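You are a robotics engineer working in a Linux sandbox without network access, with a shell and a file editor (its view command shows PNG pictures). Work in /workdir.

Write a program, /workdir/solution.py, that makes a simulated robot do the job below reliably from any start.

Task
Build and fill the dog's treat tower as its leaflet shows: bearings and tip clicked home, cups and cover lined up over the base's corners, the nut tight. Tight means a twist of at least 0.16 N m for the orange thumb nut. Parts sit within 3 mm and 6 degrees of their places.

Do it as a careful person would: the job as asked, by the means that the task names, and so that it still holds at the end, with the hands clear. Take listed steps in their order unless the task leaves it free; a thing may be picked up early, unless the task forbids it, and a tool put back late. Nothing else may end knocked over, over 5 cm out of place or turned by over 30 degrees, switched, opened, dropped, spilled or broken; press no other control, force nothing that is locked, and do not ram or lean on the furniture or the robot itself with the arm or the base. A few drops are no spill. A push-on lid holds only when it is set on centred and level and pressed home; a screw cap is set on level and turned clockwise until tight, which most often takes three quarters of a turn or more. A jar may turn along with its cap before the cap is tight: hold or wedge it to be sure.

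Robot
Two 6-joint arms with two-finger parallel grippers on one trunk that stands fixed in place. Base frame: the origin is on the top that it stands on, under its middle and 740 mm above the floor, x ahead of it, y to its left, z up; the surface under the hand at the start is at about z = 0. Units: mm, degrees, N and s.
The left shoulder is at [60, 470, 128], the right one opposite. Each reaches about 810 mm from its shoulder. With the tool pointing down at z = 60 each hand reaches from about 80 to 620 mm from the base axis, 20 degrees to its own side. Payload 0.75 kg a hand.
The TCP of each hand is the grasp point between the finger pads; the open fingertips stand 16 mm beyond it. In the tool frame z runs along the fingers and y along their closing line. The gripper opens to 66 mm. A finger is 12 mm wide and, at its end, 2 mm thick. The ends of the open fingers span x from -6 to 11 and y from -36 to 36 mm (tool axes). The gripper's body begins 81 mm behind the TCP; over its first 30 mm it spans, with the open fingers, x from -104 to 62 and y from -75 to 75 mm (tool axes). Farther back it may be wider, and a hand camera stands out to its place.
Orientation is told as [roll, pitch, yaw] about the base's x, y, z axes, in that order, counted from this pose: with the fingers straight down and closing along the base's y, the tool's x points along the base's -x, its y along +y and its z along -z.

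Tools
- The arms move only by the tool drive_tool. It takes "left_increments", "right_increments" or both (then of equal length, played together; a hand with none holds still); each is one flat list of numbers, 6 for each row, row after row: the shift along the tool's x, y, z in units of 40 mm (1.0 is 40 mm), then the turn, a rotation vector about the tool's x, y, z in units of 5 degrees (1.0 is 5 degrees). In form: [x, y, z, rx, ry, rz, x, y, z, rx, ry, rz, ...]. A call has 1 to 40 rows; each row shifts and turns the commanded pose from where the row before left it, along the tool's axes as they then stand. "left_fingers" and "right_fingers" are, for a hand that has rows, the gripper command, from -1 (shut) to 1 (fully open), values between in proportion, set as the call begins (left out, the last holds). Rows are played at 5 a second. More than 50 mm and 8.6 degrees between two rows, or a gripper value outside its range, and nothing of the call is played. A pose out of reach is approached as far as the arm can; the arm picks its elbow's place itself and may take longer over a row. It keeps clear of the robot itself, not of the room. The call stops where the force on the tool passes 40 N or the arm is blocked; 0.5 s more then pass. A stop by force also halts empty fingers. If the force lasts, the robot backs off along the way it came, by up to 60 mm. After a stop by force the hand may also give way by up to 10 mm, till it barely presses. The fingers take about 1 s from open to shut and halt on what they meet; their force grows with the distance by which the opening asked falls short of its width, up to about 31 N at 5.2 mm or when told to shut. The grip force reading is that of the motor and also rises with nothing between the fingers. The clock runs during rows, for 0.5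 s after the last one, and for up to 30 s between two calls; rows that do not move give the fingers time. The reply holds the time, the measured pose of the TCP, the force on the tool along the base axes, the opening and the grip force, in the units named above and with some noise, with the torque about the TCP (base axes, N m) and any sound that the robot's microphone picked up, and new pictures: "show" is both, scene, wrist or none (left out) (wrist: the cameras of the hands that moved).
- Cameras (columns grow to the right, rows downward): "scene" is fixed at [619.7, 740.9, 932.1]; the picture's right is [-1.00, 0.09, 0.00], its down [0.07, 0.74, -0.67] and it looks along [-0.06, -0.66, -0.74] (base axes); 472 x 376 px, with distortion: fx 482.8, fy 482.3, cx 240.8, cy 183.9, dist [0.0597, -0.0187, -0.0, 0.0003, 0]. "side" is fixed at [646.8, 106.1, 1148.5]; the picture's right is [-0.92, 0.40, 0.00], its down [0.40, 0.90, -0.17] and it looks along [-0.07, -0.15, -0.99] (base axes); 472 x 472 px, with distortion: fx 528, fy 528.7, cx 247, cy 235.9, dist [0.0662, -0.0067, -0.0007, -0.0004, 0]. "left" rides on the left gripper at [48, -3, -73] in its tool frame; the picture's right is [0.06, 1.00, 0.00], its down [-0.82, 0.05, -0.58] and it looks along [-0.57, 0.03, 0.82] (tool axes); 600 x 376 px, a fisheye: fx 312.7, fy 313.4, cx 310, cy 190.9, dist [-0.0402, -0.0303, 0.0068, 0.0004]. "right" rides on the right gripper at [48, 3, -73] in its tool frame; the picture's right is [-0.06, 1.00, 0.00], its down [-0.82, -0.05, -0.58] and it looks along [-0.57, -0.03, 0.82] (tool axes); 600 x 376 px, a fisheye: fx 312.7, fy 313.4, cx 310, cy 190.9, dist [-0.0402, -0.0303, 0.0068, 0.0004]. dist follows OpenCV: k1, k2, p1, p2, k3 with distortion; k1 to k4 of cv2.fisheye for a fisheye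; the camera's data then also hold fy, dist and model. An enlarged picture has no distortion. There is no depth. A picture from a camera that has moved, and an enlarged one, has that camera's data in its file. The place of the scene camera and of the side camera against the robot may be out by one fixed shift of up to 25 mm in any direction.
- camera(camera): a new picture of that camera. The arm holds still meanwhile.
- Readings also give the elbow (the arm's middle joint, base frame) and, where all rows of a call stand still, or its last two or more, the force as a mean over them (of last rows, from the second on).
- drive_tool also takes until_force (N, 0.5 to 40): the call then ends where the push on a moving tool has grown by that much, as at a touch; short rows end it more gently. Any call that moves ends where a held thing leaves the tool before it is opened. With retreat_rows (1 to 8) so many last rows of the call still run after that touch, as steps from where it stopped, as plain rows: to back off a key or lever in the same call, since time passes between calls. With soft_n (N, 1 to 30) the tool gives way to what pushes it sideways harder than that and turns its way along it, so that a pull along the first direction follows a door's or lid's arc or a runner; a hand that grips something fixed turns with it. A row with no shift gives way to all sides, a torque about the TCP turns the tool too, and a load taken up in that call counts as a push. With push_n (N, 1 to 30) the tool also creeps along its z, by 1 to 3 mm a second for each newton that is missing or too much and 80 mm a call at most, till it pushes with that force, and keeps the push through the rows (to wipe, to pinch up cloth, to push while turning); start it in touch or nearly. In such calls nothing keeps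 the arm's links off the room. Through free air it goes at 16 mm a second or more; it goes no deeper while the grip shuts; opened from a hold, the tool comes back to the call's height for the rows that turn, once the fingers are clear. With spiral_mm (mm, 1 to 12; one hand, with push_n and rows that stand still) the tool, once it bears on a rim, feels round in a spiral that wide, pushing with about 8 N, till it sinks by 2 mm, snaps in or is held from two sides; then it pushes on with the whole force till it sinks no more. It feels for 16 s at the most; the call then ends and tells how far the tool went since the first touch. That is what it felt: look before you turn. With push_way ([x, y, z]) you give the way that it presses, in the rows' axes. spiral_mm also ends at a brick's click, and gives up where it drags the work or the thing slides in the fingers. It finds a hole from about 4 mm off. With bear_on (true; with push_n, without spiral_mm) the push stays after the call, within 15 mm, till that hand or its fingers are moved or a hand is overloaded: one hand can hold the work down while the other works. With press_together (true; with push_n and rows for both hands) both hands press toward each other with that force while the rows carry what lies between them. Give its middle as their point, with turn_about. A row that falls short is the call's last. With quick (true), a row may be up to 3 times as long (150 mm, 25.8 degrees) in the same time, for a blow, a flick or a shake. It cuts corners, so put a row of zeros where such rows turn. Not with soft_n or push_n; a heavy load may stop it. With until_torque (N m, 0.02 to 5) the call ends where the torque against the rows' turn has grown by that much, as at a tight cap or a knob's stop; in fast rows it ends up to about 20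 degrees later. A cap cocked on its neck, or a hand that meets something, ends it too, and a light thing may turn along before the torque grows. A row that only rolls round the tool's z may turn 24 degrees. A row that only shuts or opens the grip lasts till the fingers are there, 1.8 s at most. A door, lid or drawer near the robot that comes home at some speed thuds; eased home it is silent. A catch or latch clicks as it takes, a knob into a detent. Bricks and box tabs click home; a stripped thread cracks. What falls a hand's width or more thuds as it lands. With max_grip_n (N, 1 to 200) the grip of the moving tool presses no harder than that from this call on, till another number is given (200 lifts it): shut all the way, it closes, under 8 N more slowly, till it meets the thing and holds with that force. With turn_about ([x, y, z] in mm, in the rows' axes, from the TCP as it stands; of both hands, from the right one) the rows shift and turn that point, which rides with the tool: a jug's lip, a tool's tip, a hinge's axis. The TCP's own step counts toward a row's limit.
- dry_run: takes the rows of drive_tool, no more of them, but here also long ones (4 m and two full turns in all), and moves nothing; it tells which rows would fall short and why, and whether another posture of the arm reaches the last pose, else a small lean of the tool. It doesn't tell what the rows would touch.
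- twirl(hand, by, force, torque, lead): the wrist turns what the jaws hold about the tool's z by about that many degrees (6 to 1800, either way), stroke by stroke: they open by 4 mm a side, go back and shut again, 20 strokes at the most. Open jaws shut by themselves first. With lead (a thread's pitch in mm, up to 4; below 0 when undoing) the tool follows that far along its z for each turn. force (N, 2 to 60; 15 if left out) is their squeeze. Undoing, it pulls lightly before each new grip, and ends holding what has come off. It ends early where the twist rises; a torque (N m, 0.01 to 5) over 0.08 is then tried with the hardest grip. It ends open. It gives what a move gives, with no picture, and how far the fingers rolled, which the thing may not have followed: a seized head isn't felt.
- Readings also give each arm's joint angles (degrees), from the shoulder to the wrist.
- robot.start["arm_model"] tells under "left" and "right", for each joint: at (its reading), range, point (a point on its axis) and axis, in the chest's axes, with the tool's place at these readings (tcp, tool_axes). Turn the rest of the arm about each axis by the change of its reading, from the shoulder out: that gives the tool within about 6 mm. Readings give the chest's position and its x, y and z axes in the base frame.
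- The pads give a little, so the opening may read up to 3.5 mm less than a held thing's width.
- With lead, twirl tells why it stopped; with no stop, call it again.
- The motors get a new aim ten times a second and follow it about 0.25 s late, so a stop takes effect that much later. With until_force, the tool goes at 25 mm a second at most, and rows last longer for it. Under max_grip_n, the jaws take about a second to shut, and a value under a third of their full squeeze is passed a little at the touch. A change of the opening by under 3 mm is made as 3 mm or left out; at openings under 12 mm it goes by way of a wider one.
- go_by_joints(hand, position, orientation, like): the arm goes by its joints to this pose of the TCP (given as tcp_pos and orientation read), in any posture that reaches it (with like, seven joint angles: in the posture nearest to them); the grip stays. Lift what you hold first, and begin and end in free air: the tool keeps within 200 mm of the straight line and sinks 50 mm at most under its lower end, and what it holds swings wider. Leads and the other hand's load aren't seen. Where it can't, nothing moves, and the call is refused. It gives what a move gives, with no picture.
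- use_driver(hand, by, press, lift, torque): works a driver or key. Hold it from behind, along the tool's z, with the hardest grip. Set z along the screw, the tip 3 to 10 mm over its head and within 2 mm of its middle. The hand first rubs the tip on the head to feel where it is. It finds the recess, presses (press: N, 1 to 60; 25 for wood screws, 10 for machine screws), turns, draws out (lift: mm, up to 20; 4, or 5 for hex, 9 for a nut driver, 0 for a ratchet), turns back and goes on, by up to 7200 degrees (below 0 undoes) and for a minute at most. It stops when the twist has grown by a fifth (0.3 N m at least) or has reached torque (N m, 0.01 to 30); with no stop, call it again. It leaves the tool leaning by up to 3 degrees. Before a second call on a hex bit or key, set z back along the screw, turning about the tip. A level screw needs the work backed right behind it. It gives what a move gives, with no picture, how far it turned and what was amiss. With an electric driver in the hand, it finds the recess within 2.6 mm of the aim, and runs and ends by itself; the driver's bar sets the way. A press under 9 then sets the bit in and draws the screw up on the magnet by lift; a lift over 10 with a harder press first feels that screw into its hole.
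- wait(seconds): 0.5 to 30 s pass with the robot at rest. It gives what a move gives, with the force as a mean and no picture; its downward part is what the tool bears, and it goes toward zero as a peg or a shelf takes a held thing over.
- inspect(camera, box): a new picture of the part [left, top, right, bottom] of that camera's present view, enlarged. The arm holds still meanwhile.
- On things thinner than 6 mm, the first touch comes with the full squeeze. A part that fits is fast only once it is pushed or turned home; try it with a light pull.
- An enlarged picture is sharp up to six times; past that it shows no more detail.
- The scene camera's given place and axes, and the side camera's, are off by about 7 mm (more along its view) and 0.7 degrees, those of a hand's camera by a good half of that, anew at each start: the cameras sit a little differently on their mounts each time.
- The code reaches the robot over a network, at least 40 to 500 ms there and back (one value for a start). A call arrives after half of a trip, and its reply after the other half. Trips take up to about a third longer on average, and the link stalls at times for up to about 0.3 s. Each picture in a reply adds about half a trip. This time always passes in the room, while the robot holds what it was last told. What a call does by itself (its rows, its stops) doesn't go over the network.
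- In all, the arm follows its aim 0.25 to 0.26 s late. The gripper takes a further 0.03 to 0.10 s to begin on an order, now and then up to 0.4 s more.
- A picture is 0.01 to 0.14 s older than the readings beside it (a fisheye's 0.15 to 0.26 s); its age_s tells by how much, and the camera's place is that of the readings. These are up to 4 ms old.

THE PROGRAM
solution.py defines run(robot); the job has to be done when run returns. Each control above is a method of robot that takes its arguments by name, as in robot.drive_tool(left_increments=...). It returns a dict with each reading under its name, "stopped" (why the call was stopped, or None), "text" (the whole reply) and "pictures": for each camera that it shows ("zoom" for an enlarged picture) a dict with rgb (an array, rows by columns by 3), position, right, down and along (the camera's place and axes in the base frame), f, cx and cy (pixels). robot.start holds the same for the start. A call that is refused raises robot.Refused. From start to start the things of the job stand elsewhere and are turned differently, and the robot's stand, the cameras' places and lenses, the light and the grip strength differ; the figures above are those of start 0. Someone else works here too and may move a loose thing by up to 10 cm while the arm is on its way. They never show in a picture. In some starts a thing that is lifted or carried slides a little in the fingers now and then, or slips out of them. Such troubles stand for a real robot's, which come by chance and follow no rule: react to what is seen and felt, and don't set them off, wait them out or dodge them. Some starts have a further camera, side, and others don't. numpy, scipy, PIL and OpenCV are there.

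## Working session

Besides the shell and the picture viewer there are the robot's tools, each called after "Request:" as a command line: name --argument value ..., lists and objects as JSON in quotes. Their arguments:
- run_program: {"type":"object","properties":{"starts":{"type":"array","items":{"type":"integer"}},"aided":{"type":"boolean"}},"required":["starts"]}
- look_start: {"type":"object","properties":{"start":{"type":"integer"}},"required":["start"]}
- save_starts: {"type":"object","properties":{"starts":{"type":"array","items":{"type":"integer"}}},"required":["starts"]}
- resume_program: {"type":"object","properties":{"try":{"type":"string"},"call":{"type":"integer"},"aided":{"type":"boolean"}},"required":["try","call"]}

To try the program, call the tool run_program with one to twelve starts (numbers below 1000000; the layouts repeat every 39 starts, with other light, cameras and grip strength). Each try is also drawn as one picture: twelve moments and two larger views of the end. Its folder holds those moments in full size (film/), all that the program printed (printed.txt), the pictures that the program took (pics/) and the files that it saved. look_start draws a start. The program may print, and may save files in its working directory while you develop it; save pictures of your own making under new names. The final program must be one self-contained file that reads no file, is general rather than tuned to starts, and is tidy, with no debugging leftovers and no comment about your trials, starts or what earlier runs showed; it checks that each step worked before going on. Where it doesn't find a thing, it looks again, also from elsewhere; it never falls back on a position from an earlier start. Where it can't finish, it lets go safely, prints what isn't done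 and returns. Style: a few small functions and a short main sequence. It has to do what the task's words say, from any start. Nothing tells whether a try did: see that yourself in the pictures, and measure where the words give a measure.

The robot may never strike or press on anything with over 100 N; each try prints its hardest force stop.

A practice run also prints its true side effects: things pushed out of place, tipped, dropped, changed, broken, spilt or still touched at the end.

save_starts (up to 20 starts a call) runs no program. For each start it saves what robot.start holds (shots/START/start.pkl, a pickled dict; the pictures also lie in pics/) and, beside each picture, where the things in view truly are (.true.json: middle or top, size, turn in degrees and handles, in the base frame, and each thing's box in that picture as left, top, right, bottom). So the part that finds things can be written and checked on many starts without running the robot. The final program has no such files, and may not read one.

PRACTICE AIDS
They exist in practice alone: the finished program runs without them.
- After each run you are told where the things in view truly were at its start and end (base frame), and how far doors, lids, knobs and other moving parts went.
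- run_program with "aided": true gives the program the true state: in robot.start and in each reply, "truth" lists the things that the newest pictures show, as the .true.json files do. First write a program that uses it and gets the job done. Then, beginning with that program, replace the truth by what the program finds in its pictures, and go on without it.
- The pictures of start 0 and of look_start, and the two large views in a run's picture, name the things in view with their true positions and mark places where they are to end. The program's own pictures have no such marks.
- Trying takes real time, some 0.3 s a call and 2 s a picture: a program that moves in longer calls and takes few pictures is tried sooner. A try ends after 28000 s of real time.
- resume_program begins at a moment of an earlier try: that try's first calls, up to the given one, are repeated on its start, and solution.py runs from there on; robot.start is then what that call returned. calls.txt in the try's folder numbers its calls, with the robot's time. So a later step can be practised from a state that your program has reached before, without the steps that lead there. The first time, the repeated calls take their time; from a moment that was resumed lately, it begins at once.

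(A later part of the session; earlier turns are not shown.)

```bash
cd /workdir && cp solution.py bak/solution_048.py && ls dev && ls runs/048_start3002 && ls runs/048_start3002/pics | tail -30
```

```text
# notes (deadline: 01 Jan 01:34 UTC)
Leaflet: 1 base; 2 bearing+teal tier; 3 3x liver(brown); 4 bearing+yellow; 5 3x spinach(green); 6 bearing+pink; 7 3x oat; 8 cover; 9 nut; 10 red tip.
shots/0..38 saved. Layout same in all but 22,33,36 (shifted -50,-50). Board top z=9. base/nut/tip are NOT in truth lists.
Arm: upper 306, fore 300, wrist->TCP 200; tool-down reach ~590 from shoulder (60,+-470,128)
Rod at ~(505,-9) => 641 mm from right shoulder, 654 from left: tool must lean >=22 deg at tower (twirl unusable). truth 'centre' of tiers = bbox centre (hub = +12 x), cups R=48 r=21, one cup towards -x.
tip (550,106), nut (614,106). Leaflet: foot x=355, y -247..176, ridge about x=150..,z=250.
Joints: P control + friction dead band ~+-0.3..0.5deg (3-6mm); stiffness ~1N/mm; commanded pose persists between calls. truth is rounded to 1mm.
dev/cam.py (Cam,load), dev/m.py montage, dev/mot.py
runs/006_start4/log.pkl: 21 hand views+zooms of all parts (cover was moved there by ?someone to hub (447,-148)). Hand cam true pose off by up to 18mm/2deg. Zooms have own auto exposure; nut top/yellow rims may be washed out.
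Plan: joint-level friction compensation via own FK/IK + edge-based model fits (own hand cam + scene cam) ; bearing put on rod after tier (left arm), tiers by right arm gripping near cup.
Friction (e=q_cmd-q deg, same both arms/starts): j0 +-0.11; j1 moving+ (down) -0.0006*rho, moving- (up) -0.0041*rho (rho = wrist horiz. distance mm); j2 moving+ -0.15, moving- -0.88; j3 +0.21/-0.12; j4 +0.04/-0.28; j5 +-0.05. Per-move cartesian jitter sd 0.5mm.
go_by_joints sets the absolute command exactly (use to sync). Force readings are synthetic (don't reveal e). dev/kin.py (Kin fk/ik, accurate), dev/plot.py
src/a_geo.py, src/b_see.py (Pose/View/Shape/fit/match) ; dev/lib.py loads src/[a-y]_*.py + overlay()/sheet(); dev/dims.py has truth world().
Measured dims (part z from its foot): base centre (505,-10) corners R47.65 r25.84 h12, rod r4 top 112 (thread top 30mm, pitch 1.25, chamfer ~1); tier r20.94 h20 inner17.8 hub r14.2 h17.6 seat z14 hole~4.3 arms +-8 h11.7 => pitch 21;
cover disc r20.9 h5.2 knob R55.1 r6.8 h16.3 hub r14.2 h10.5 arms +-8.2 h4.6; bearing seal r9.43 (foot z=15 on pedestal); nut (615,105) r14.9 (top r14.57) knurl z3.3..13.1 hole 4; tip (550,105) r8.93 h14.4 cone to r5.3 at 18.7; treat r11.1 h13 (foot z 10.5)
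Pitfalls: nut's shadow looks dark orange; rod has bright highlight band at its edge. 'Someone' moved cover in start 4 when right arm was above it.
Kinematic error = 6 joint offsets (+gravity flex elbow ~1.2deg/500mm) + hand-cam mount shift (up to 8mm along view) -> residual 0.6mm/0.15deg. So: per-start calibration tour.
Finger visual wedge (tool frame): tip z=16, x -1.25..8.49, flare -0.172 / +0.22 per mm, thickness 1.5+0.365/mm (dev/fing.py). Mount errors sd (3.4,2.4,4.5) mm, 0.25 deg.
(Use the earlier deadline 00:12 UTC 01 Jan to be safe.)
camera/inspect replies carry NO readings. Test on ONE start first (run output ~1k tokens/start). No git: backups in bak/.
build.py
calls.py
cam.py
clear.py
clear2.py
col.py
dims.py
dims2.py
final.py
fing.py
kin.py
leaf.py
leaflets.pkl
lib.py
m.py
main.py
mot.py
plot.py
rec.py
stats.py
surv
t_cup.py
t_drift.py
t_find.py
t_hand.py
t_lie.py
t_room.py
t_scene.py
t_search.py
t_survey.py
x1.py
x2.py
x3.py
x4.py
x5.py
x6.py
x7.py
x8.py
calls.txt
film
film.png
pics
printed.txt
solution.py
141_zoom.json
141_zoom.png
142_zoom.json
142_zoom.png
143_zoom.json
143_zoom.png
170_zoom.json
170_zoom.png
171_zoom.json
171_zoom.png
172_zoom.json
172_zoom.png
173_zoom.json
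173_zoom.png
191_zoom.json
191_zoom.png
192_zoom.json
192_zoom.png
193_zoom.json
193_zoom.png
194_zoom.json
194_zoom.png
212_zoom.json
212_zoom.png
213_zoom.json
213_zoom.png
214_zoom.json
214_zoom.png
215_zoom.json
215_zoom.png
```

View /workdir/runs/048_start3008/film.png

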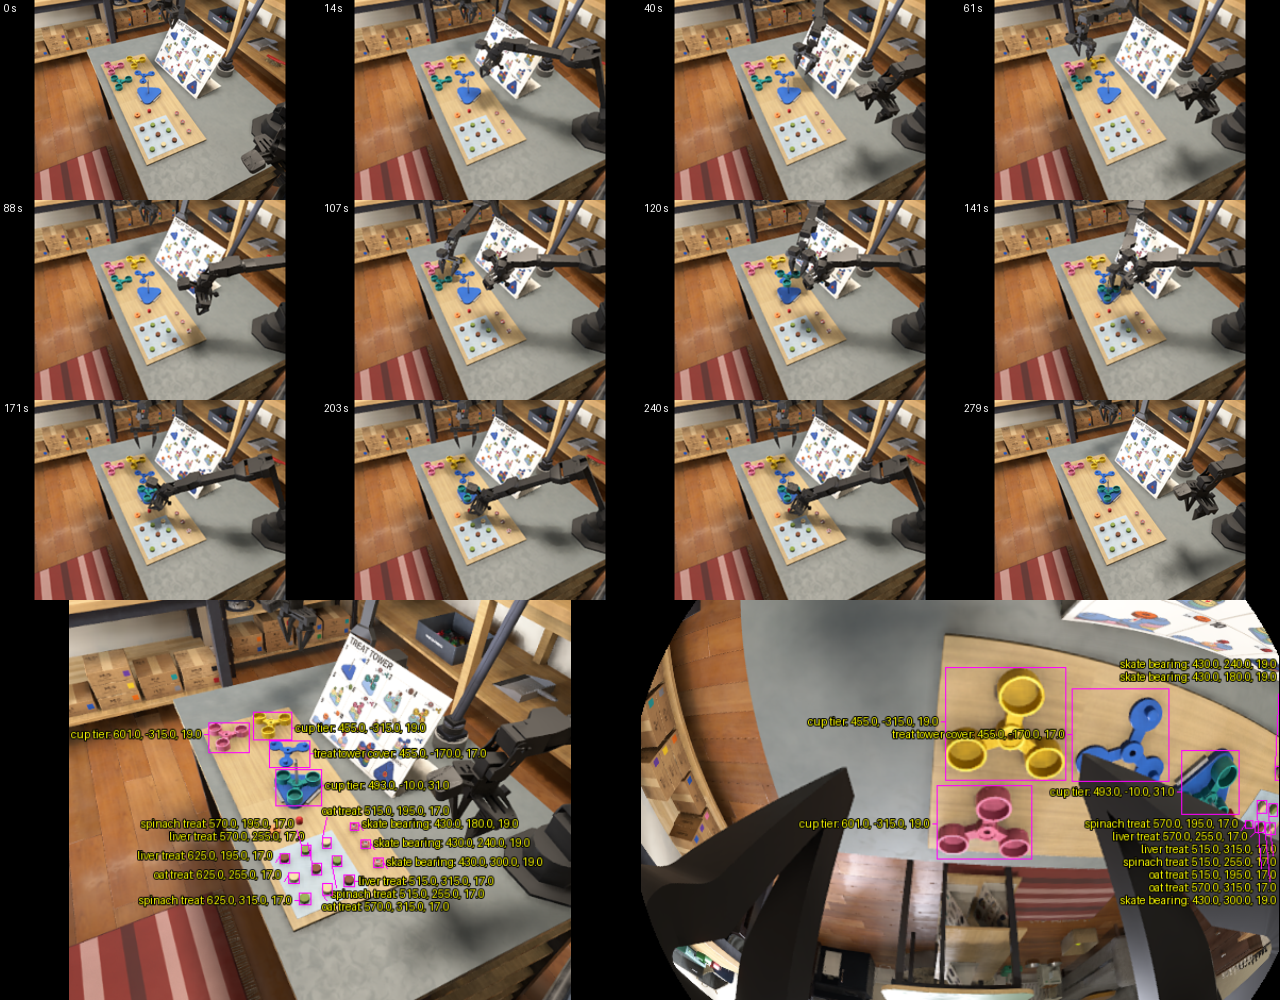

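```bash
cd /workdir
ls -ld --time-style=full-iso runs/048_start30*; ls -l --time-style=full-iso runs/048_start3011/film.png; sed -n 790,800p solution.py; cat src/e_bench.py | sed -n 118,135p; cat dev/calls.py; cat dev/lib.py; cat dev/rec.py; cat dev/main.py; cat dev/build.py
```

```text
drwxr-xr-x 4 agent agent 4096 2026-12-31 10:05:52.744379229 +0000 runs/048_start3000
drwxr-xr-x 4 agent agent 4096 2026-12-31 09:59:41.440363568 +0000 runs/048_start3001
drwxr-xr-x 4 agent agent 4096 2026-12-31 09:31:17.000291678 +0000 runs/048_start3002
drwxr-xr-x 4 agent agent 4096 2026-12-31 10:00:33.332365757 +0000 runs/048_start3003
drwxr-xr-x 4 agent agent 4096 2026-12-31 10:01:35.472368378 +0000 runs/048_start3004
drwxr-xr-x 4 agent agent 4096 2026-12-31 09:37:06.244306408 +0000 runs/048_start3005
drwxr-xr-x 4 agent agent 4096 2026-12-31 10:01:42.016368654 +0000 runs/048_start3006
drwxr-xr-x 4 agent agent 4096 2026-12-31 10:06:53.916381809 +0000 runs/048_start3007
drwxr-xr-x 4 agent agent 4096 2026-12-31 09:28:31.178614406 +0000 runs/048_start3008
drwxr-xr-x 4 agent agent 4096 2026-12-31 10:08:07.292384904 +0000 runs/048_start3009
drwxr-xr-x 4 agent agent 4096 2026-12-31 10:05:29.100378232 +0000 runs/048_start3010
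drwxr-xr-x 4 agent agent 4096 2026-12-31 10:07:03.364382208 +0000 runs/048_start3011
-rw-r--r-- 1 agent agent 1384142 1970-01-01 00:00:00.000000000 +0000 runs/048_start3011/film.png
    def spot(self, arm, views, wanted):
        """The wanted parts that these views show on the arm's half of the board, apart from the known ones."""
        area = self.base.middle[:2, None] + [(-140, 170), (-120 * arm.side, 430 * arm.side)]
        found = [part for view in views for kind in set(wanted) for part in candidates(view, kind, area, self.tower + self.loose)]
        return share_out(found, wanted)


# ---------------------------------------------------------------- looking at the tower

def watch(bench, arm):
    """Puts a free hand where its camera sees the tower from the side, between the open fingers."""
                arm.learn()

    def search(self, arm, wanted):
        """Looks over the arm's half of the board for parts, and again from elsewhere if some are not found."""
        views, found = [], []
        for swing, distance in ((0, 260), (-25, 300)):
            if len(found) < len(wanted):
                targets = [self.base.T[:3, 3] + (x, y * arm.side, 0) for y in (120, 280) for x in (-50, 95)]
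                views += [self.look(arm, target, swing, 8, distance) for target in targets]
                arm.park()
                found = self.spot(arm, views, wanted)
        return found

    def spot(self, arm, views, wanted):
        """The wanted parts that these views show on the arm's half of the board, apart from the known ones."""
        area = self.base.middle[:2, None] + [(-140, 170), (-120 * arm.side, 430 * arm.side)]
        found = [part for view in views for kind in set(wanted) for part in candidates(view, kind, area, self.tower + self.loose)]
        return share_out(found, wanted)
import sys,pickle,numpy as np
np.set_printoptions(precision=1,suppress=True,linewidth=200)
L=pickle.load(open(f'/workdir/runs/{sys.argv[1]}/log.pkl','rb'))
a,b=(int(x) for x in sys.argv[2:4]) if len(sys.argv)>3 else (1,len(L))
for i,(n,k,r) in list(enumerate(L))[a:b]:
    if 'left_width' not in r: print(i,n,k.get('camera')); continue
    s='left' if ('left_increments' in k or k.get('hand')=='left') else 'right'
    t=[l for l in r['text'].split('\n') if not l.startswith(('left','right','time_s','chest','stops so far'))]
    print(i,n[:5],s[0],len(k.get(s+'_increments',[]))//6,r['time_s'],np.array(r[s+'_tcp_pos']),'w',r[s+'_width'],r[s+'_grip_force'],'F',np.array(r[s+'_force']),' | '.join(t)[:260])
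import sys,glob,pickle,json,os
for _f in sorted(glob.glob('/workdir/src/[a-y]_*.py')): exec(compile(open(_f).read(),_f,'exec'))
np.set_printoptions(precision=2,suppress=True,linewidth=170)
def load(png):
    p=json.load(open(png[:-4]+'.json'))
    p={k:(np.array(v,float) if isinstance(v,list) else v) for k,v in p.items()}
    p['rgb']=cv2.imread(png)[...,::-1].copy(); return p
def overlay(view,items,txt='',sc=1):
    im=cv2.resize(np.clip(view.rgb[...,::-1],0,255).astype(np.uint8),None,fx=sc,fy=sc,interpolation=cv2.INTER_CUBIC)
    for shape,T in items:
        P,n,k=edge_points(view,shape,T)
        for u,kk in zip((view.project(apply(T,P))+0.5)*sc-0.5,k): cv2.circle(im,tuple(np.round(u*16).astype(int)),16,(255,0,255) if kk else (0,255,0),-1,cv2.LINE_AA,4)
    cv2.putText(im,txt,(4,14),0,0.5,(0,0,255),1); return im
def sheet(ims,cols,out='/tmp/a.png',sc=1):
    ims=[cv2.resize(i,None,fx=sc,fy=sc,interpolation=cv2.INTER_AREA) for i in ims]
    H=max(i.shape[0] for i in ims);W=max(i.shape[1] for i in ims)
    ims=[cv2.copyMakeBorder(i,0,H-i.shape[0],0,W-i.shape[1],0) for i in ims]
    while len(ims)%cols: ims.append(ims[0]*0)
    cv2.imwrite(out,np.vstack([np.hstack(ims[k:k+cols]) for k in range(0,len(ims),cols)]))
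def world(s=0):
    o=np.array([-50,-50,0.]) if s%39 in (22,33,36) else np.zeros(3)
    B=[('teal',(613,-170,9)),('pink',(613,-315,9)),('yellow',(467,-315,9)),('cover',(467,-170,9)),('base',(505,-10,9)),('nut',(615,105,9)),('tip',(550,105,9))]+[('bearing',(430,y,15)) for y in (180,240,300)]
    for i,y in enumerate((195,255,315)):
        for j,x in enumerate((515,570,625)): B.append((('oat','spinach','liver')[(i+j)%3],(x,y,10.5)))
    return [(n,frame(o+p)) for n,p in B]
class Rb:
    def __init__(self,s): self.start=pickle.load(open(f'/workdir/shots/{s}/start.pkl','rb'))
class Replay:
    """plays a run's replies back in order; skips to the next picture when one is asked for"""
    Refused=RuntimeError
    def __init__(s,run,i=0):
        s.run=run; s.log=pickle.load(open(f'/workdir/runs/{run}/log.pkl','rb')); s.start=s.last=s.log[0][2]; s.i=i
        calls=[j for j,l in enumerate(s.log) if l[0] in ('camera','inspect')]
        s.files=dict(zip(calls,sorted(glob.glob(f'/workdir/runs/{run}/pics/*.png'),key=lambda f:int(f.split('/')[-1].split('_')[0]))[-len(calls):]))
    def drive_tool(s,**k):
        if s.i+1<len(s.log) and s.log[s.i+1][0] not in ('camera','inspect'): s.i+=1; s.last=s.log[s.i][2]
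        return s.last
    go_by_joints=wait=drive_tool
    def camera(s,**k):
        s.i+=1
        while s.log[s.i][0] not in ('camera','inspect'): s.last=s.log[s.i][2]; s.i+=1
        name='zoom' if s.log[s.i][0]=='inspect' else s.log[s.i][1]['camera']
        return {'text':'','pictures':{name:load(s.files[s.i])}}
    inspect=camera
def replay(run,state,first=0):
    """the bench at a checkpoint of a run, with the run's replies played back"""
    R=Replay(run); B=begin(R,f'{run}/state_{state}' if '/' not in state else state); R.i=B.calls-first; return B
exec(open('/workdir/dev/rec.py').read())
os.makedirs('/tmp/w',exist_ok=True); os.chdir('/tmp/w'); print=_print
def aims_of(run,name,s=4):
    """replays the commanded pose of one arm: yields (i,call,kwargs,reply,aim,q)"""
    A=Arm(Rb(s),name); T=None
    for i,(n,k,r) in enumerate(pickle.load(open(f'/workdir/runs/{run}/log.pkl','rb'))):
        if n=='go_by_joints' and k['hand']==name: T=frame(k['position'],turn('xyz',*k['orientation'])@FINGERS_DOWN)
        elif n=='drive_tool' and name+'_increments' in k and T is not None:
            for row in np.reshape(k[name+'_increments'],(-1,6)): T=T@frame(row[:3]*40,cv2.Rodrigues(np.radians(row[3:]*5))[0])
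        else: continue
        A.note(r); yield i,n,k,r,A.solve(T,A.q,lambda q:A.chain(q)[0]),A.q,A
        if r['stopped']: T=None
import pickle,time,os
np.set_printoptions(precision=2,suppress=True,linewidth=170)
_print=print
def print(*a):
    with open('detail.txt','a') as f: _print(*a,file=f)
class Rec:
    """dev: records every call"""
    def __init__(s,robot): s.r=robot; s.start=robot.start; s.Refused=robot.Refused; s.log=[('start',{},robot.start)]; s.first=0; s.notes=[]
    def __getattr__(s,n):
        f=getattr(s.r,n)
        def g(**k):
            t=time.time(); r=f(**k); WALL[n]=WALL.get(n,0)+time.time()-t; s.log.append((n,k,{a:b for a,b in r.items() if a not in ('pictures','truth')}))
            if r.get('stopped'): print('STOP call',s.n,r['stopped'][:110]); SUMMARY.append('STOP %d %s'%(s.n,r['stopped'].split(':')[1][:30]))
            for l in r['text'].splitlines():
                if l.startswith('heard') and 'snap' not in l: print('call',s.n,l); SUMMARY.append('%d %s'%(s.n,l))
            if r.get('truth'): s.truth(r['truth'])
            return r
        return g
    def truth(s,t):
        t=t['things'] if isinstance(t,dict) else t
        rows=sorted((x['centre'][2],x['centre'][0]//20,x['centre'][1]//20,x['name'][:3],x['centre'],x['yaw'],x['tilt']) for x in t if x['centre'][2]>26 and abs(x['centre'][1])<120 and x['centre'][0]>380 and ('treat' in x['name'] or 'tier' in x['name']))
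        line=' '.join('%s(%d,%d,%d|%d%s)'%(r[3],*r[4],r[5],'/%d'%r[6] if r[6] else '') for r in rows)
        if line!=getattr(s,'__dict__').get('lastline'): s.lastline=line; print('TRUTH',s.n,line)
    def save(s): pickle.dump([(n,k,{a:b for a,b in r.items() if a!='pictures' or i==0}) for i,(n,k,r) in enumerate(s.log)],open('log.pkl','wb'))
    @property
    def n(s): return s.first+len(s.log)-1
def checkpoint(B,name):
    class P(pickle.Pickler):
        def persistent_id(s,o):
            if isinstance(o,Rec) or type(o).__name__=='Replay': return ('robot',0)
            if isinstance(o,type) and globals().get(o.__name__) is o and o.__module__==Rec.__module__: return ('cls',o.__name__)
            if isinstance(o,Shape):
                k=[k for k,v in SHAPES.items() if v is o]; return ('shape',k[0])
    with open(f'{name}.pkl','wb') as f: P(f).dump(B)
def restore(path,robot=None):
    class U(pickle.Unpickler):
        def persistent_load(s,p): return robot if p[0]=='robot' else globals()[p[1]] if p[0]=='cls' else SHAPES[p[1]]
    return U(open(path,'rb')).load()
def mark(B,name):
    B.calls=B.robot.n; checkpoint(B,'state_'+name); print('#',name,'call',B.calls)
def SYNC(B,robot): pass
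def begin(robot,state=None):
    robot=Rec(robot)
    if state:
        B=restore(f'/workdir/runs/{state}.pkl',robot); robot.first=B.calls; B.left.other,B.right.other=B.right,B.left; B.left.clicked=B.right.clicked=False; SYNC(B,robot)
    else: B=Bench(robot)
    BENCH[:]=[B]; return B
import copy
DEVLOG=[]; WAS=[]; BENCH=[]
SUMMARY=[]; WALL={}; STATE=None; UNTIL=None
def DEV(tag,**k):
    n='d%03d'%(len(DEVLOG)+1)
    if tag in ('SLIP','BIND','missed','found'): SUMMARY.append(tag+' '+' '.join(str(v) for kk,v in k.items() if kk in ('kind','at')))
    if tag=='was': WAS[:]=[k['T']]; return
    if tag=='align': k['was']=WAS[0]
    if tag=='sight':
        print(n,'sight',k['part'].kind,'%.2f'%k['score'],gap(k['was'],k['part'].T)*[1,1,1,57,57,57]); shot(tag,[(k['view'],k['part'].shape,k['part'])])
    elif tag=='align':
        B=k['bench']; print(n,'align',k['part'].kind,np.array(k['scores'][:2]),gap(k['was'],k['part'].T)*[1,1,1,57,57,57],'at',k['part'].T[:3,3]-B.base.T[:3,3],'cams',*[(apply(a.lens.T@inv(a.mount),PINCH)-apply(a.T,PINCH)).round(1) for a in B.arms]); shot(tag,k['sights'])
    elif tag=='guess':
        g=gap(k['part'].T,k['best'])*[1,1,1,57,57,57]
        if np.abs(g).max()>3: print('guess',k['part'].kind,g)
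    elif tag=='cup':
        p=k['part']; B=BENCH[0]; tier=[t for t in B.tower if t.kind in TIERS][-1]; t=Part(tier.kind,tier.T); t.doubt=(0,0,0,0,0,3)
        q=Part(p.kind,p.T); q.doubt=(4,4,0.5,0,0,0); top=Shape(p.kind,[drum(11.1,10,13,0.8)],hidden=lambda p:p[:,2]<11.5)
        for v in k['views']: v.pose.doubt=(1,1,1,.1,.1,.1)
        fit([(v,top,q) for v in k['views']]+[(v,t.shape,t) for v in k['views']],(6,5,4,3,2,1.5,1,0.7))
        print(n,'cup',p.kind,k['scores'],'lies',(q.T-t.T@inv(tier.T)@p.T)[:2,3].round(1),'tier turned %.1f'%(yaw_of(t.T)-yaw_of(tier.T))); shot(tag,[(v,top,q) for v in k['views']])
    elif tag=='release':
        a=k['arm']; T=a.T@a.hold; tier=[t for t in BENCH[0].tower if t.kind in TIERS][-1]; print('release drop %.1f'%(T[2,3]-tier.T[2,3]-FLOOR),'tilt',(T[:2,2]*57).round(0))
    elif tag=='twist': print('twist h %.1f %d %.2f w %.1f'%(k['h'],k['swing'],k['twist'],k['arm'].width),*said(k['arm']))
    elif tag=='pic': DEVLOG.append(tag); cv2.imwrite('d%03d_pic.jpg'%len(DEVLOG),k['view'].picture['rgb'][...,::-1])
    elif tag in ('down','shut') and norm(apply(k['arm'].T,PINCH)-apply(k['goal'],PINCH))<2.5: pass
    elif 'goal' in k:
        a=k['arm']; print(tag,'off',apply(a.T,PINCH)-apply(k['goal'],PINCH),'w',a.width,'F',a.force,' '.join(said(a)))
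    else: print(tag,k)
def shot(tag,sights):
    ims=[]
    for view in {id(s[0]):s[0] for s in sights}.values():
        im=np.ascontiguousarray(view.picture['rgb'][...,::-1])
        for v,shape,pose in sights:
            if v is view:
                P,n,k=edge_points(view,shape,pose.T)
                for u,kk in zip(view.project(apply(pose.T,P)),k): cv2.circle(im,tuple(np.round(u*16).astype(int)),16,(255,0,255) if kk else (0,255,0),-1,cv2.LINE_AA,4)
        ims.append(im)
    H=max(i.shape[0] for i in ims);W=max(i.shape[1] for i in ims)
    ims=[cv2.copyMakeBorder(i,0,H-i.shape[0],0,W-i.shape[1],0) for i in ims]
    if len(ims)>1 and len(ims)%2: ims.append(ims[0]*0)
    DEVLOG.append(tag); cv2.imwrite('d%03d_%s.jpg'%(len(DEVLOG),tag),np.vstack([np.hstack(ims[k:k+2]) for k in range(0,len(ims),2)]))
_move=Arm.move
def _logged(self,*goals,**k):
    q0=self.q.copy(); r=_move(self,*goals,**k)
    if hasattr(self.robot,'notes'): self.robot.notes.append((self.name,q0,self.aim.copy(),self.q.copy(),self.way.copy(),self.force,self.solve(goals[-1],self.q),k))
    return r
Arm.move=_logged
def said(arm):
    t=arm.reply['text']; return [l for l in t.split('\n') if not l.startswith(('left','right','time_s','chest'))]
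def run(robot):
    import traceback
    B=begin(robot,STATE); steps=leaflet()[getattr(B,'stage',0):]; t0=time.time()
    try:
        while steps:
            name,step,*details=steps[0]
            step(B,*details); steps.pop(0)
            B.stage=len(leaflet())-len(steps); mark(B,name.replace(' ','_').replace("tier's_",''))
            if name.startswith('finding'): SUMMARY.append('%d parts, worst %.2f'%(len(B.loose),min(p.score for p in B.loose)))
            if name==UNTIL: break
    except Trouble as trouble:
        print('TROUBLE',trouble); SUMMARY.append('TROUBLE %s in %s'%(trouble,steps[0][0]))
    except Exception:
        SUMMARY.append(traceback.format_exc()[-900:])
    finally:
        try: stand_clear(B)
        finally: B.robot.save(); _print('SUMMARY from %s, %.0f s'%(time.strftime('%H:%M:%S',time.gmtime(t0)),time.time()-t0),{k:round(v) for k,v in WALL.items()},'cpu %.0f:'%time.process_time(),' | '.join(SUMMARY))
import sys,glob
# build.py main.py  -> solution.py = src/[a-y]_*.py + main
s=''.join(open(f).read() for f in sorted(glob.glob('/workdir/src/[a-y]_*.py')))+''.join(open(f).read() for f in sys.argv[1:])
open('/workdir/solution.py','w').write(s); compile(s,'s','exec')
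```

```bash
cd /workdir && cut -c1-220 runs/048_start3008/calls.txt | sed -n '1,5p;78,125p'; ls runs/048_start3008/pics | grep png | tr '\n' ' '
```

```text
1 0.8 s go_by_joints
2 1.6 s go_by_joints
3 4.9 s drive_tool
4 7.7 s drive_tool
5 7.8 s camera
78 140.5 s drive_tool
79 141.3 s drive_tool
80 142.1 s drive_tool
81 142.2 s inspect
82 142.4 s inspect
83 142.6 s inspect
84 142.8 s inspect
85 144.5 s drive_tool
86 146.3 s drive_tool
87 148.0 s drive_tool
88 151.2 s drive_tool
89 152.6 s drive_tool
90 153.4 s drive_tool
91 154.2 s drive_tool
92 154.3 s inspect
93 154.5 s inspect
94 155.9 s inspect
95 156.1 s inspect
96 157.8 s drive_tool
97 161.1 s drive_tool
98 161.9 s go_by_joints
99 162.1 s inspect
100 165.1 s drive_tool
101 167.5 s drive_tool
102 169.0 s drive_tool
103 171.0 s drive_tool
104 174.8 s drive_tool
105 175.0 s camera
106 176.7 s drive_tool
107 180.1 s drive_tool
108 180.9 s go_by_joints
109 181.0 s inspect
110 184.0 s drive_tool
111 186.4 s drive_tool
112 188.1 s drive_tool
113 190.1 s drive_tool
114 193.8 s drive_tool
115 193.9 s camera
116 195.4 s drive_tool
117 198.7 s drive_tool
118 199.6 s go_by_joints
119 199.7 s inspect
120 202.7 s drive_tool
121 205.1 s drive_tool
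122 206.5 s drive_tool
123 208.7 s drive_tool
124 212.4 s drive_tool
125 212.5 s camera
000_left.png 000_right.png 000_scene.png 000_side.png 006_scene.png 007_zoom.png 008_zoom.png 009_zoom.png 010_zoom.png 011_zoom.png 014_left.png 016_left.png 019_left.png 021_left.png 025_right.png 028_right.png 031_right.png 033_right.png 037_right.png 040_right.png 042_right.png 045_right.png 049_left.png 051_left.png 054_left.png 056_left.png 066_zoom.png 076_zoom.png 077_zoom.png 078_zoom.png 079_zoom.png 085_zoom.png 086_zoom.png 087_zoom.png 088_zoom.png 100_zoom.png 101_zoom.png 102_zoom.png 103_zoom.png 112_zoom.png 113_zoom.png 114_zoom.png 115_zoom.png 120_zoom.png 127_left.png 132_zoom.png 139_left.png 143_zoom.png 150_left.png 155_zoom.png 162_left.png 166_zoom.png 173_left.png 178_zoom.png 185_left.png 
```

```bash
cd /workdir && cat > /tmp/s.py <<'E'
import sys,cv2,numpy as np
run=sys.argv[1]; cols=int(sys.argv[2]); H=int(sys.argv[3]); ims=[]
import glob
for n in sys.argv[4:]:
    f=glob.glob(f'/workdir/runs/{run}/pics/{int(n):03d}_*.png')[0]
    im=cv2.imread(f); s=H/im.shape[0]; s=min(s,1.6*H/im.shape[1]); im=cv2.resize(im,None,fx=s,fy=s,interpolation=cv2.INTER_AREA); cv2.putText(im,n,(4,16),0,0.6,(0,0,255),2); ims.append(im)
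W=max(i.shape[1] for i in ims); ims=[cv2.copyMakeBorder(i,0,H-i.shape[0],0,W-i.shape[1],0) for i in ims]
while len(ims)%cols: ims.append(ims[0]*0)
cv2.imwrite('/tmp/a.png',np.vstack([np.hstack(ims[k:k+cols]) for k in range(0,len(ims),cols)]))
E
cp /tmp/s.py dev/s.py; python3 dev/s.py 048_start3008 2 376 49 51 120 127
```

```text
(no output)
```

View /tmp/a.png

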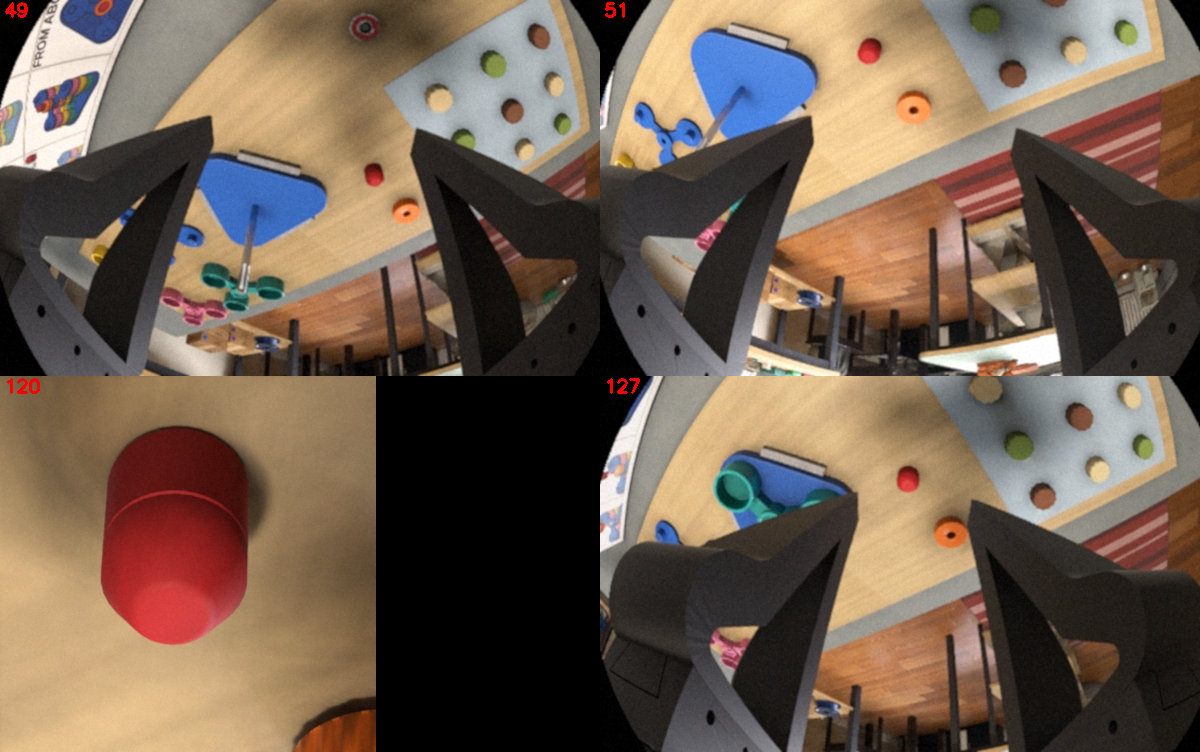

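```bash
cd /workdir && sed -n '96,190p' runs/048_start3002/calls.txt | awk '{printf "%s:%s:%s ", $1,$2,substr($4,1,3)} END{print ""}'; ls runs/048_start3002/pics | grep png | tr '\n' ' '; python3 dev/s.py 048_start3002 4 300 140 141 142 143 170 171 172 173 212 213 214 215
```

```text
96:181.9:dri 97:184.8:dri 98:185.8:go_ 99:186.1:ins 100:189.0:dri 101:191.6:dri 102:193.4:dri 103:197.6:dri 104:198.6:go_ 105:199.6:dri 106:200.5:dri 107:200.8:ins 108:201.2:ins 109:201.6:ins 110:202.0:ins 111:204.2:dri 112:206.2:dri 113:207.1:dri 114:208.1:dri 115:208.4:ins 116:208.8:ins 117:209.2:ins 118:209.6:ins 119:211.7:dri 120:213.5:dri 121:215.2:dri 122:217.0:dri 123:219.0:dri 124:220.3:dri 125:221.9:dri 126:223.8:dri 127:225.3:dri 128:227.0:dri 129:229.4:dri 130:231.2:dri 131:233.0:dri 132:234.9:dri 133:236.7:dri 134:238.4:dri 135:240.0:dri 136:242.8:dri 137:244.6:dri 138:248.2:dri 139:249.9:dri 140:250.8:dri 141:251.8:dri 142:252.1:ins 143:252.7:ins 144:253.2:ins 145:253.6:ins 146:257.4:dri 147:259.1:dri 148:261.1:dri 149:262.8:dri 150:264.6:dri 151:266.4:dri 152:268.1:dri 153:269.9:dri 154:271.4:dri 155:274.2:dri 156:276.0:dri 157:279.6:dri 158:281.4:dri 159:282.3:dri 160:283.3:dri 161:283.6:ins 162:284.0:ins 163:284.5:ins 164:284.9:ins 165:288.6:dri 166:290.4:dri 167:292.6:dri 168:294.3:dri 169:296.1:dri 170:297.8:dri 171:299.6:dri 172:301.3:dri 173:302.9:dri 174:305.6:dri 175:307.2:dri 176:310.6:dri 177:312.4:dri 178:313.3:dri 179:314.3:dri 180:314.5:ins 181:314.9:ins 182:315.5:ins 183:315.8:ins 184:317.9:dri 185:321.6:dri 186:323.3:dri 187:326.5:dri 
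000_left.png 000_right.png 000_scene.png 000_side.png 006_scene.png 007_zoom.png 008_zoom.png 009_zoom.png 010_zoom.png 011_zoom.png 014_left.png 016_left.png 019_left.png 021_left.png 026_right.png 029_right.png 032_right.png 035_right.png 039_right.png 041_right.png 044_right.png 047_right.png 051_left.png 053_left.png 056_left.png 058_left.png 068_zoom.png 078_zoom.png 079_zoom.png 080_zoom.png 081_zoom.png 087_zoom.png 088_zoom.png 089_zoom.png 090_zoom.png 102_zoom.png 103_zoom.png 104_zoom.png 105_zoom.png 114_zoom.png 115_zoom.png 116_zoom.png 117_zoom.png 122_zoom.png 131_zoom.png 132_zoom.png 133_zoom.png 134_zoom.png 140_zoom.png 141_zoom.png 142_zoom.png 143_zoom.png 170_zoom.png 171_zoom.png 172_zoom.png 173_zoom.png 191_zoom.png 192_zoom.png 193_zoom.png 194_zoom.png 212_zoom.png 213_zoom.png 214_zoom.png 215_zoom.png 
```

View /tmp/a.png

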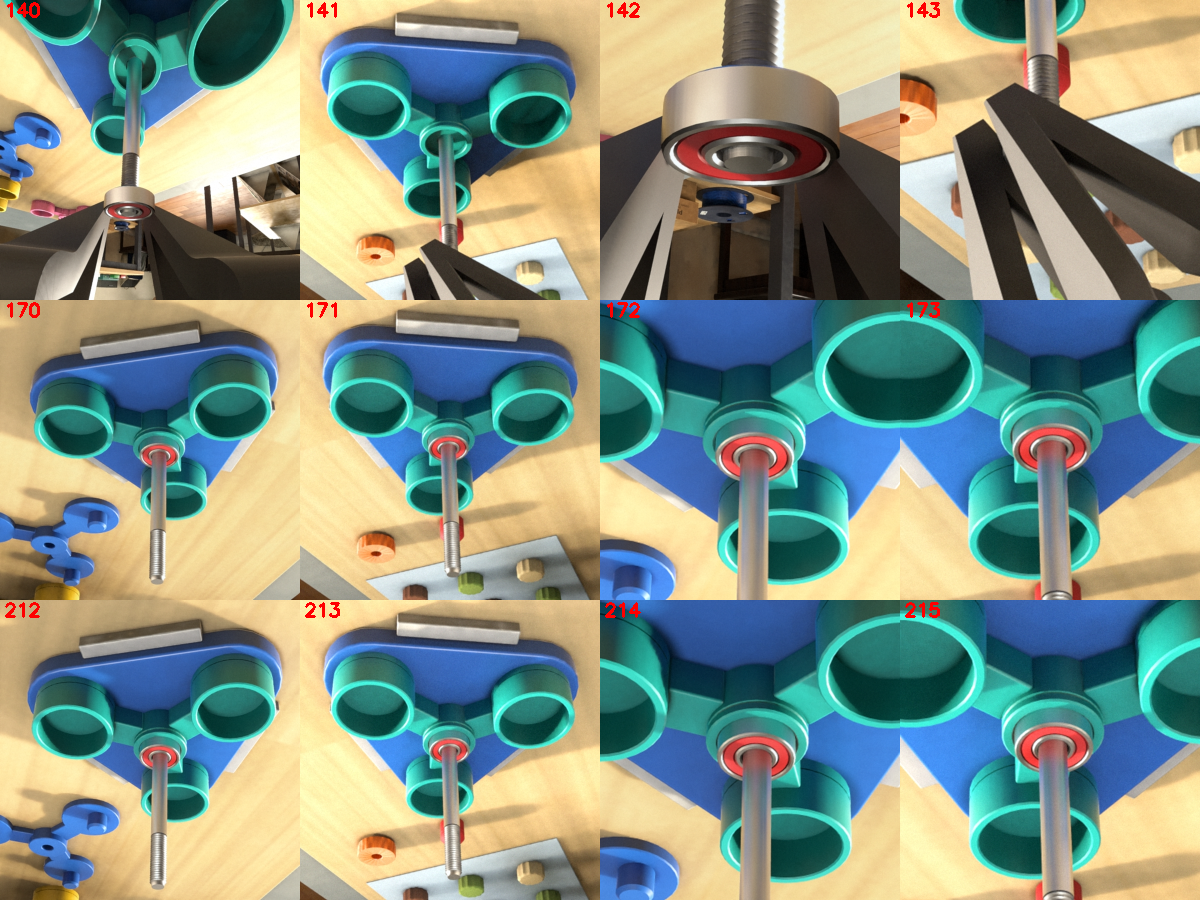

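```bash
cd /workdir && ls runs/048_start3005/pics | grep png | tail -32 | tr '\n' ' '; echo; sed -n '350,435p' runs/048_start3005/calls.txt | awk '{printf "%s:%s:%s ", $1,$2,substr($4,1,3)} END{print ""}'; echo;  ls runs/048_start3009/pics | grep png | tail -110 | tr '\n' ' '; ls runs/048_start3005/film
```

```text
383_zoom.png 384_zoom.png 385_zoom.png 390_zoom.png 391_zoom.png 396_zoom.png 404_zoom.png 405_zoom.png 406_zoom.png 407_zoom.png 414_zoom.png 415_zoom.png 420_zoom.png 421_zoom.png 422_zoom.png 423_zoom.png 427_zoom.png 439_zoom.png 440_zoom.png 441_zoom.png 442_zoom.png 444_right.png 448_zoom.png 450_right.png 454_zoom.png 457_right.png 461_zoom.png 463_right.png 467_zoom.png 469_right.png 473_zoom.png 475_right.png 
350:499.2:ins 351:499.4:ins 352:501.0:dri 353:505.3:dri 354:506.1:go_ 355:506.2:ins 356:509.0:dri 357:511.5:dri 358:513.3:dri 359:518.6:dri 360:519.4:go_ 361:520.2:dri 362:521.0:dri 363:521.1:ins 364:521.2:ins 365:521.4:ins 366:521.5:ins 367:524.0:dri 368:526.6:dri 369:529.0:dri 370:530.8:dri 371:533.0:dri 372:533.1:ins 373:533.2:ins 374:536.1:dri 375:537.7:dri 376:538.5:dri 377:539.2:dri 378:539.3:ins 379:539.5:ins 380:540.5:ins 381:540.6:ins 382:542.3:dri 383:546.4:dri 384:547.2:go_ 385:547.3:ins 386:550.3:dri 387:552.7:dri 388:555.0:dri 389:558.1:dri 390:558.9:go_ 391:559.7:go_ 392:563.5:dri 393:564.9:dri 394:565.7:dri 395:566.5:dri 396:566.5:ins 397:566.7:ins 398:567.6:ins 399:567.7:ins 400:571.3:dri 401:571.4:cam 402:573.2:dri 403:575.0:dri 404:575.8:go_ 405:575.9:ins 406:579.5:dri 407:579.6:cam 408:581.3:dri 409:584.4:dri 410:585.2:go_ 411:585.3:ins 412:588.8:dri 413:588.9:cam 414:590.6:dri 415:593.7:dri 416:594.5:go_ 417:594.6:ins 418:598.1:dri 419:598.2:cam 420:599.9:dri 421:603.0:dri 422:603.8:go_ 423:603.9:ins 424:607.4:dri 425:607.5:cam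 426:609.2:dri 427:612.3:dri 428:613.1:go_ 429:613.2:ins 430:616.7:dri 431:616.8:cam 432:618.5:dri 433:621.7:dri 434:623.5:dri 435:626.9:dri 

497_zoom.png 498_zoom.png 499_zoom.png 518_zoom.png 519_zoom.png 520_zoom.png 521_zoom.png 525_zoom.png 534_zoom.png 535_zoom.png 536_zoom.png 537_zoom.png 542_zoom.png 543_zoom.png 547_zoom.png 556_zoom.png 557_zoom.png 558_zoom.png 559_zoom.png 563_zoom.png 564_zoom.png 568_zoom.png 576_zoom.png 577_zoom.png 578_zoom.png 579_zoom.png 585_zoom.png 586_zoom.png 591_zoom.png 592_zoom.png 593_zoom.png 594_zoom.png 598_zoom.png 606_zoom.png 607_zoom.png 608_zoom.png 609_zoom.png 614_zoom.png 615_zoom.png 616_zoom.png 618_zoom.png 624_zoom.png 625_zoom.png 626_zoom.png 627_zoom.png 635_zoom.png 636_zoom.png 637_zoom.png 638_zoom.png 642_zoom.png 651_zoom.png 652_zoom.png 653_zoom.png 654_zoom.png 659_zoom.png 660_zoom.png 661_zoom.png 662_zoom.png 670_zoom.png 671_zoom.png 672_zoom.png 673_zoom.png 697_zoom.png 698_zoom.png 699_zoom.png 700_zoom.png 724_zoom.png 725_zoom.png 726_zoom.png 727_zoom.png 751_zoom.png 752_zoom.png 753_zoom.png 754_zoom.png 778_zoom.png 779_zoom.png 780_zoom.png 781_zoom.png 805_zoom.png 806_zoom.png 807_zoom.png 808_zoom.png 832_zoom.png 833_zoom.png 834_zoom.png 835_zoom.png 858_zoom.png 859_zoom.png 860_zoom.png 861_zoom.png 912_zoom.png 913_zoom.png 914_zoom.png 915_zoom.png 931_zoom.png 932_zoom.png 933_zoom.png 934_zoom.png 950_zoom.png 951_zoom.png 952_zoom.png 953_zoom.png 970_zoom.png 971_zoom.png 972_zoom.png 973_zoom.png 987_zoom.png 988_zoom.png 989_zoom.png 990_zoom.png 00_0s.png
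01_22s.png
02_62s.png
03_96s.png
04_120s.png
05_151s.png
06_205s.png
07_258s.png
08_321s.png
09_402s.png
10_529s.png
11_627s.png
```

```bash
cd /workdir && python3 dev/s.py 048_start3005 3 260 427 439 440 444 448 450 454 457 461; cp /tmp/a.png /tmp/b.png; python3 dev/s.py 048_start3009 4 260 642 651 652 653 654 659 660 661 662 670 671 672 697 698 724 725
```

```text
(no output)
```

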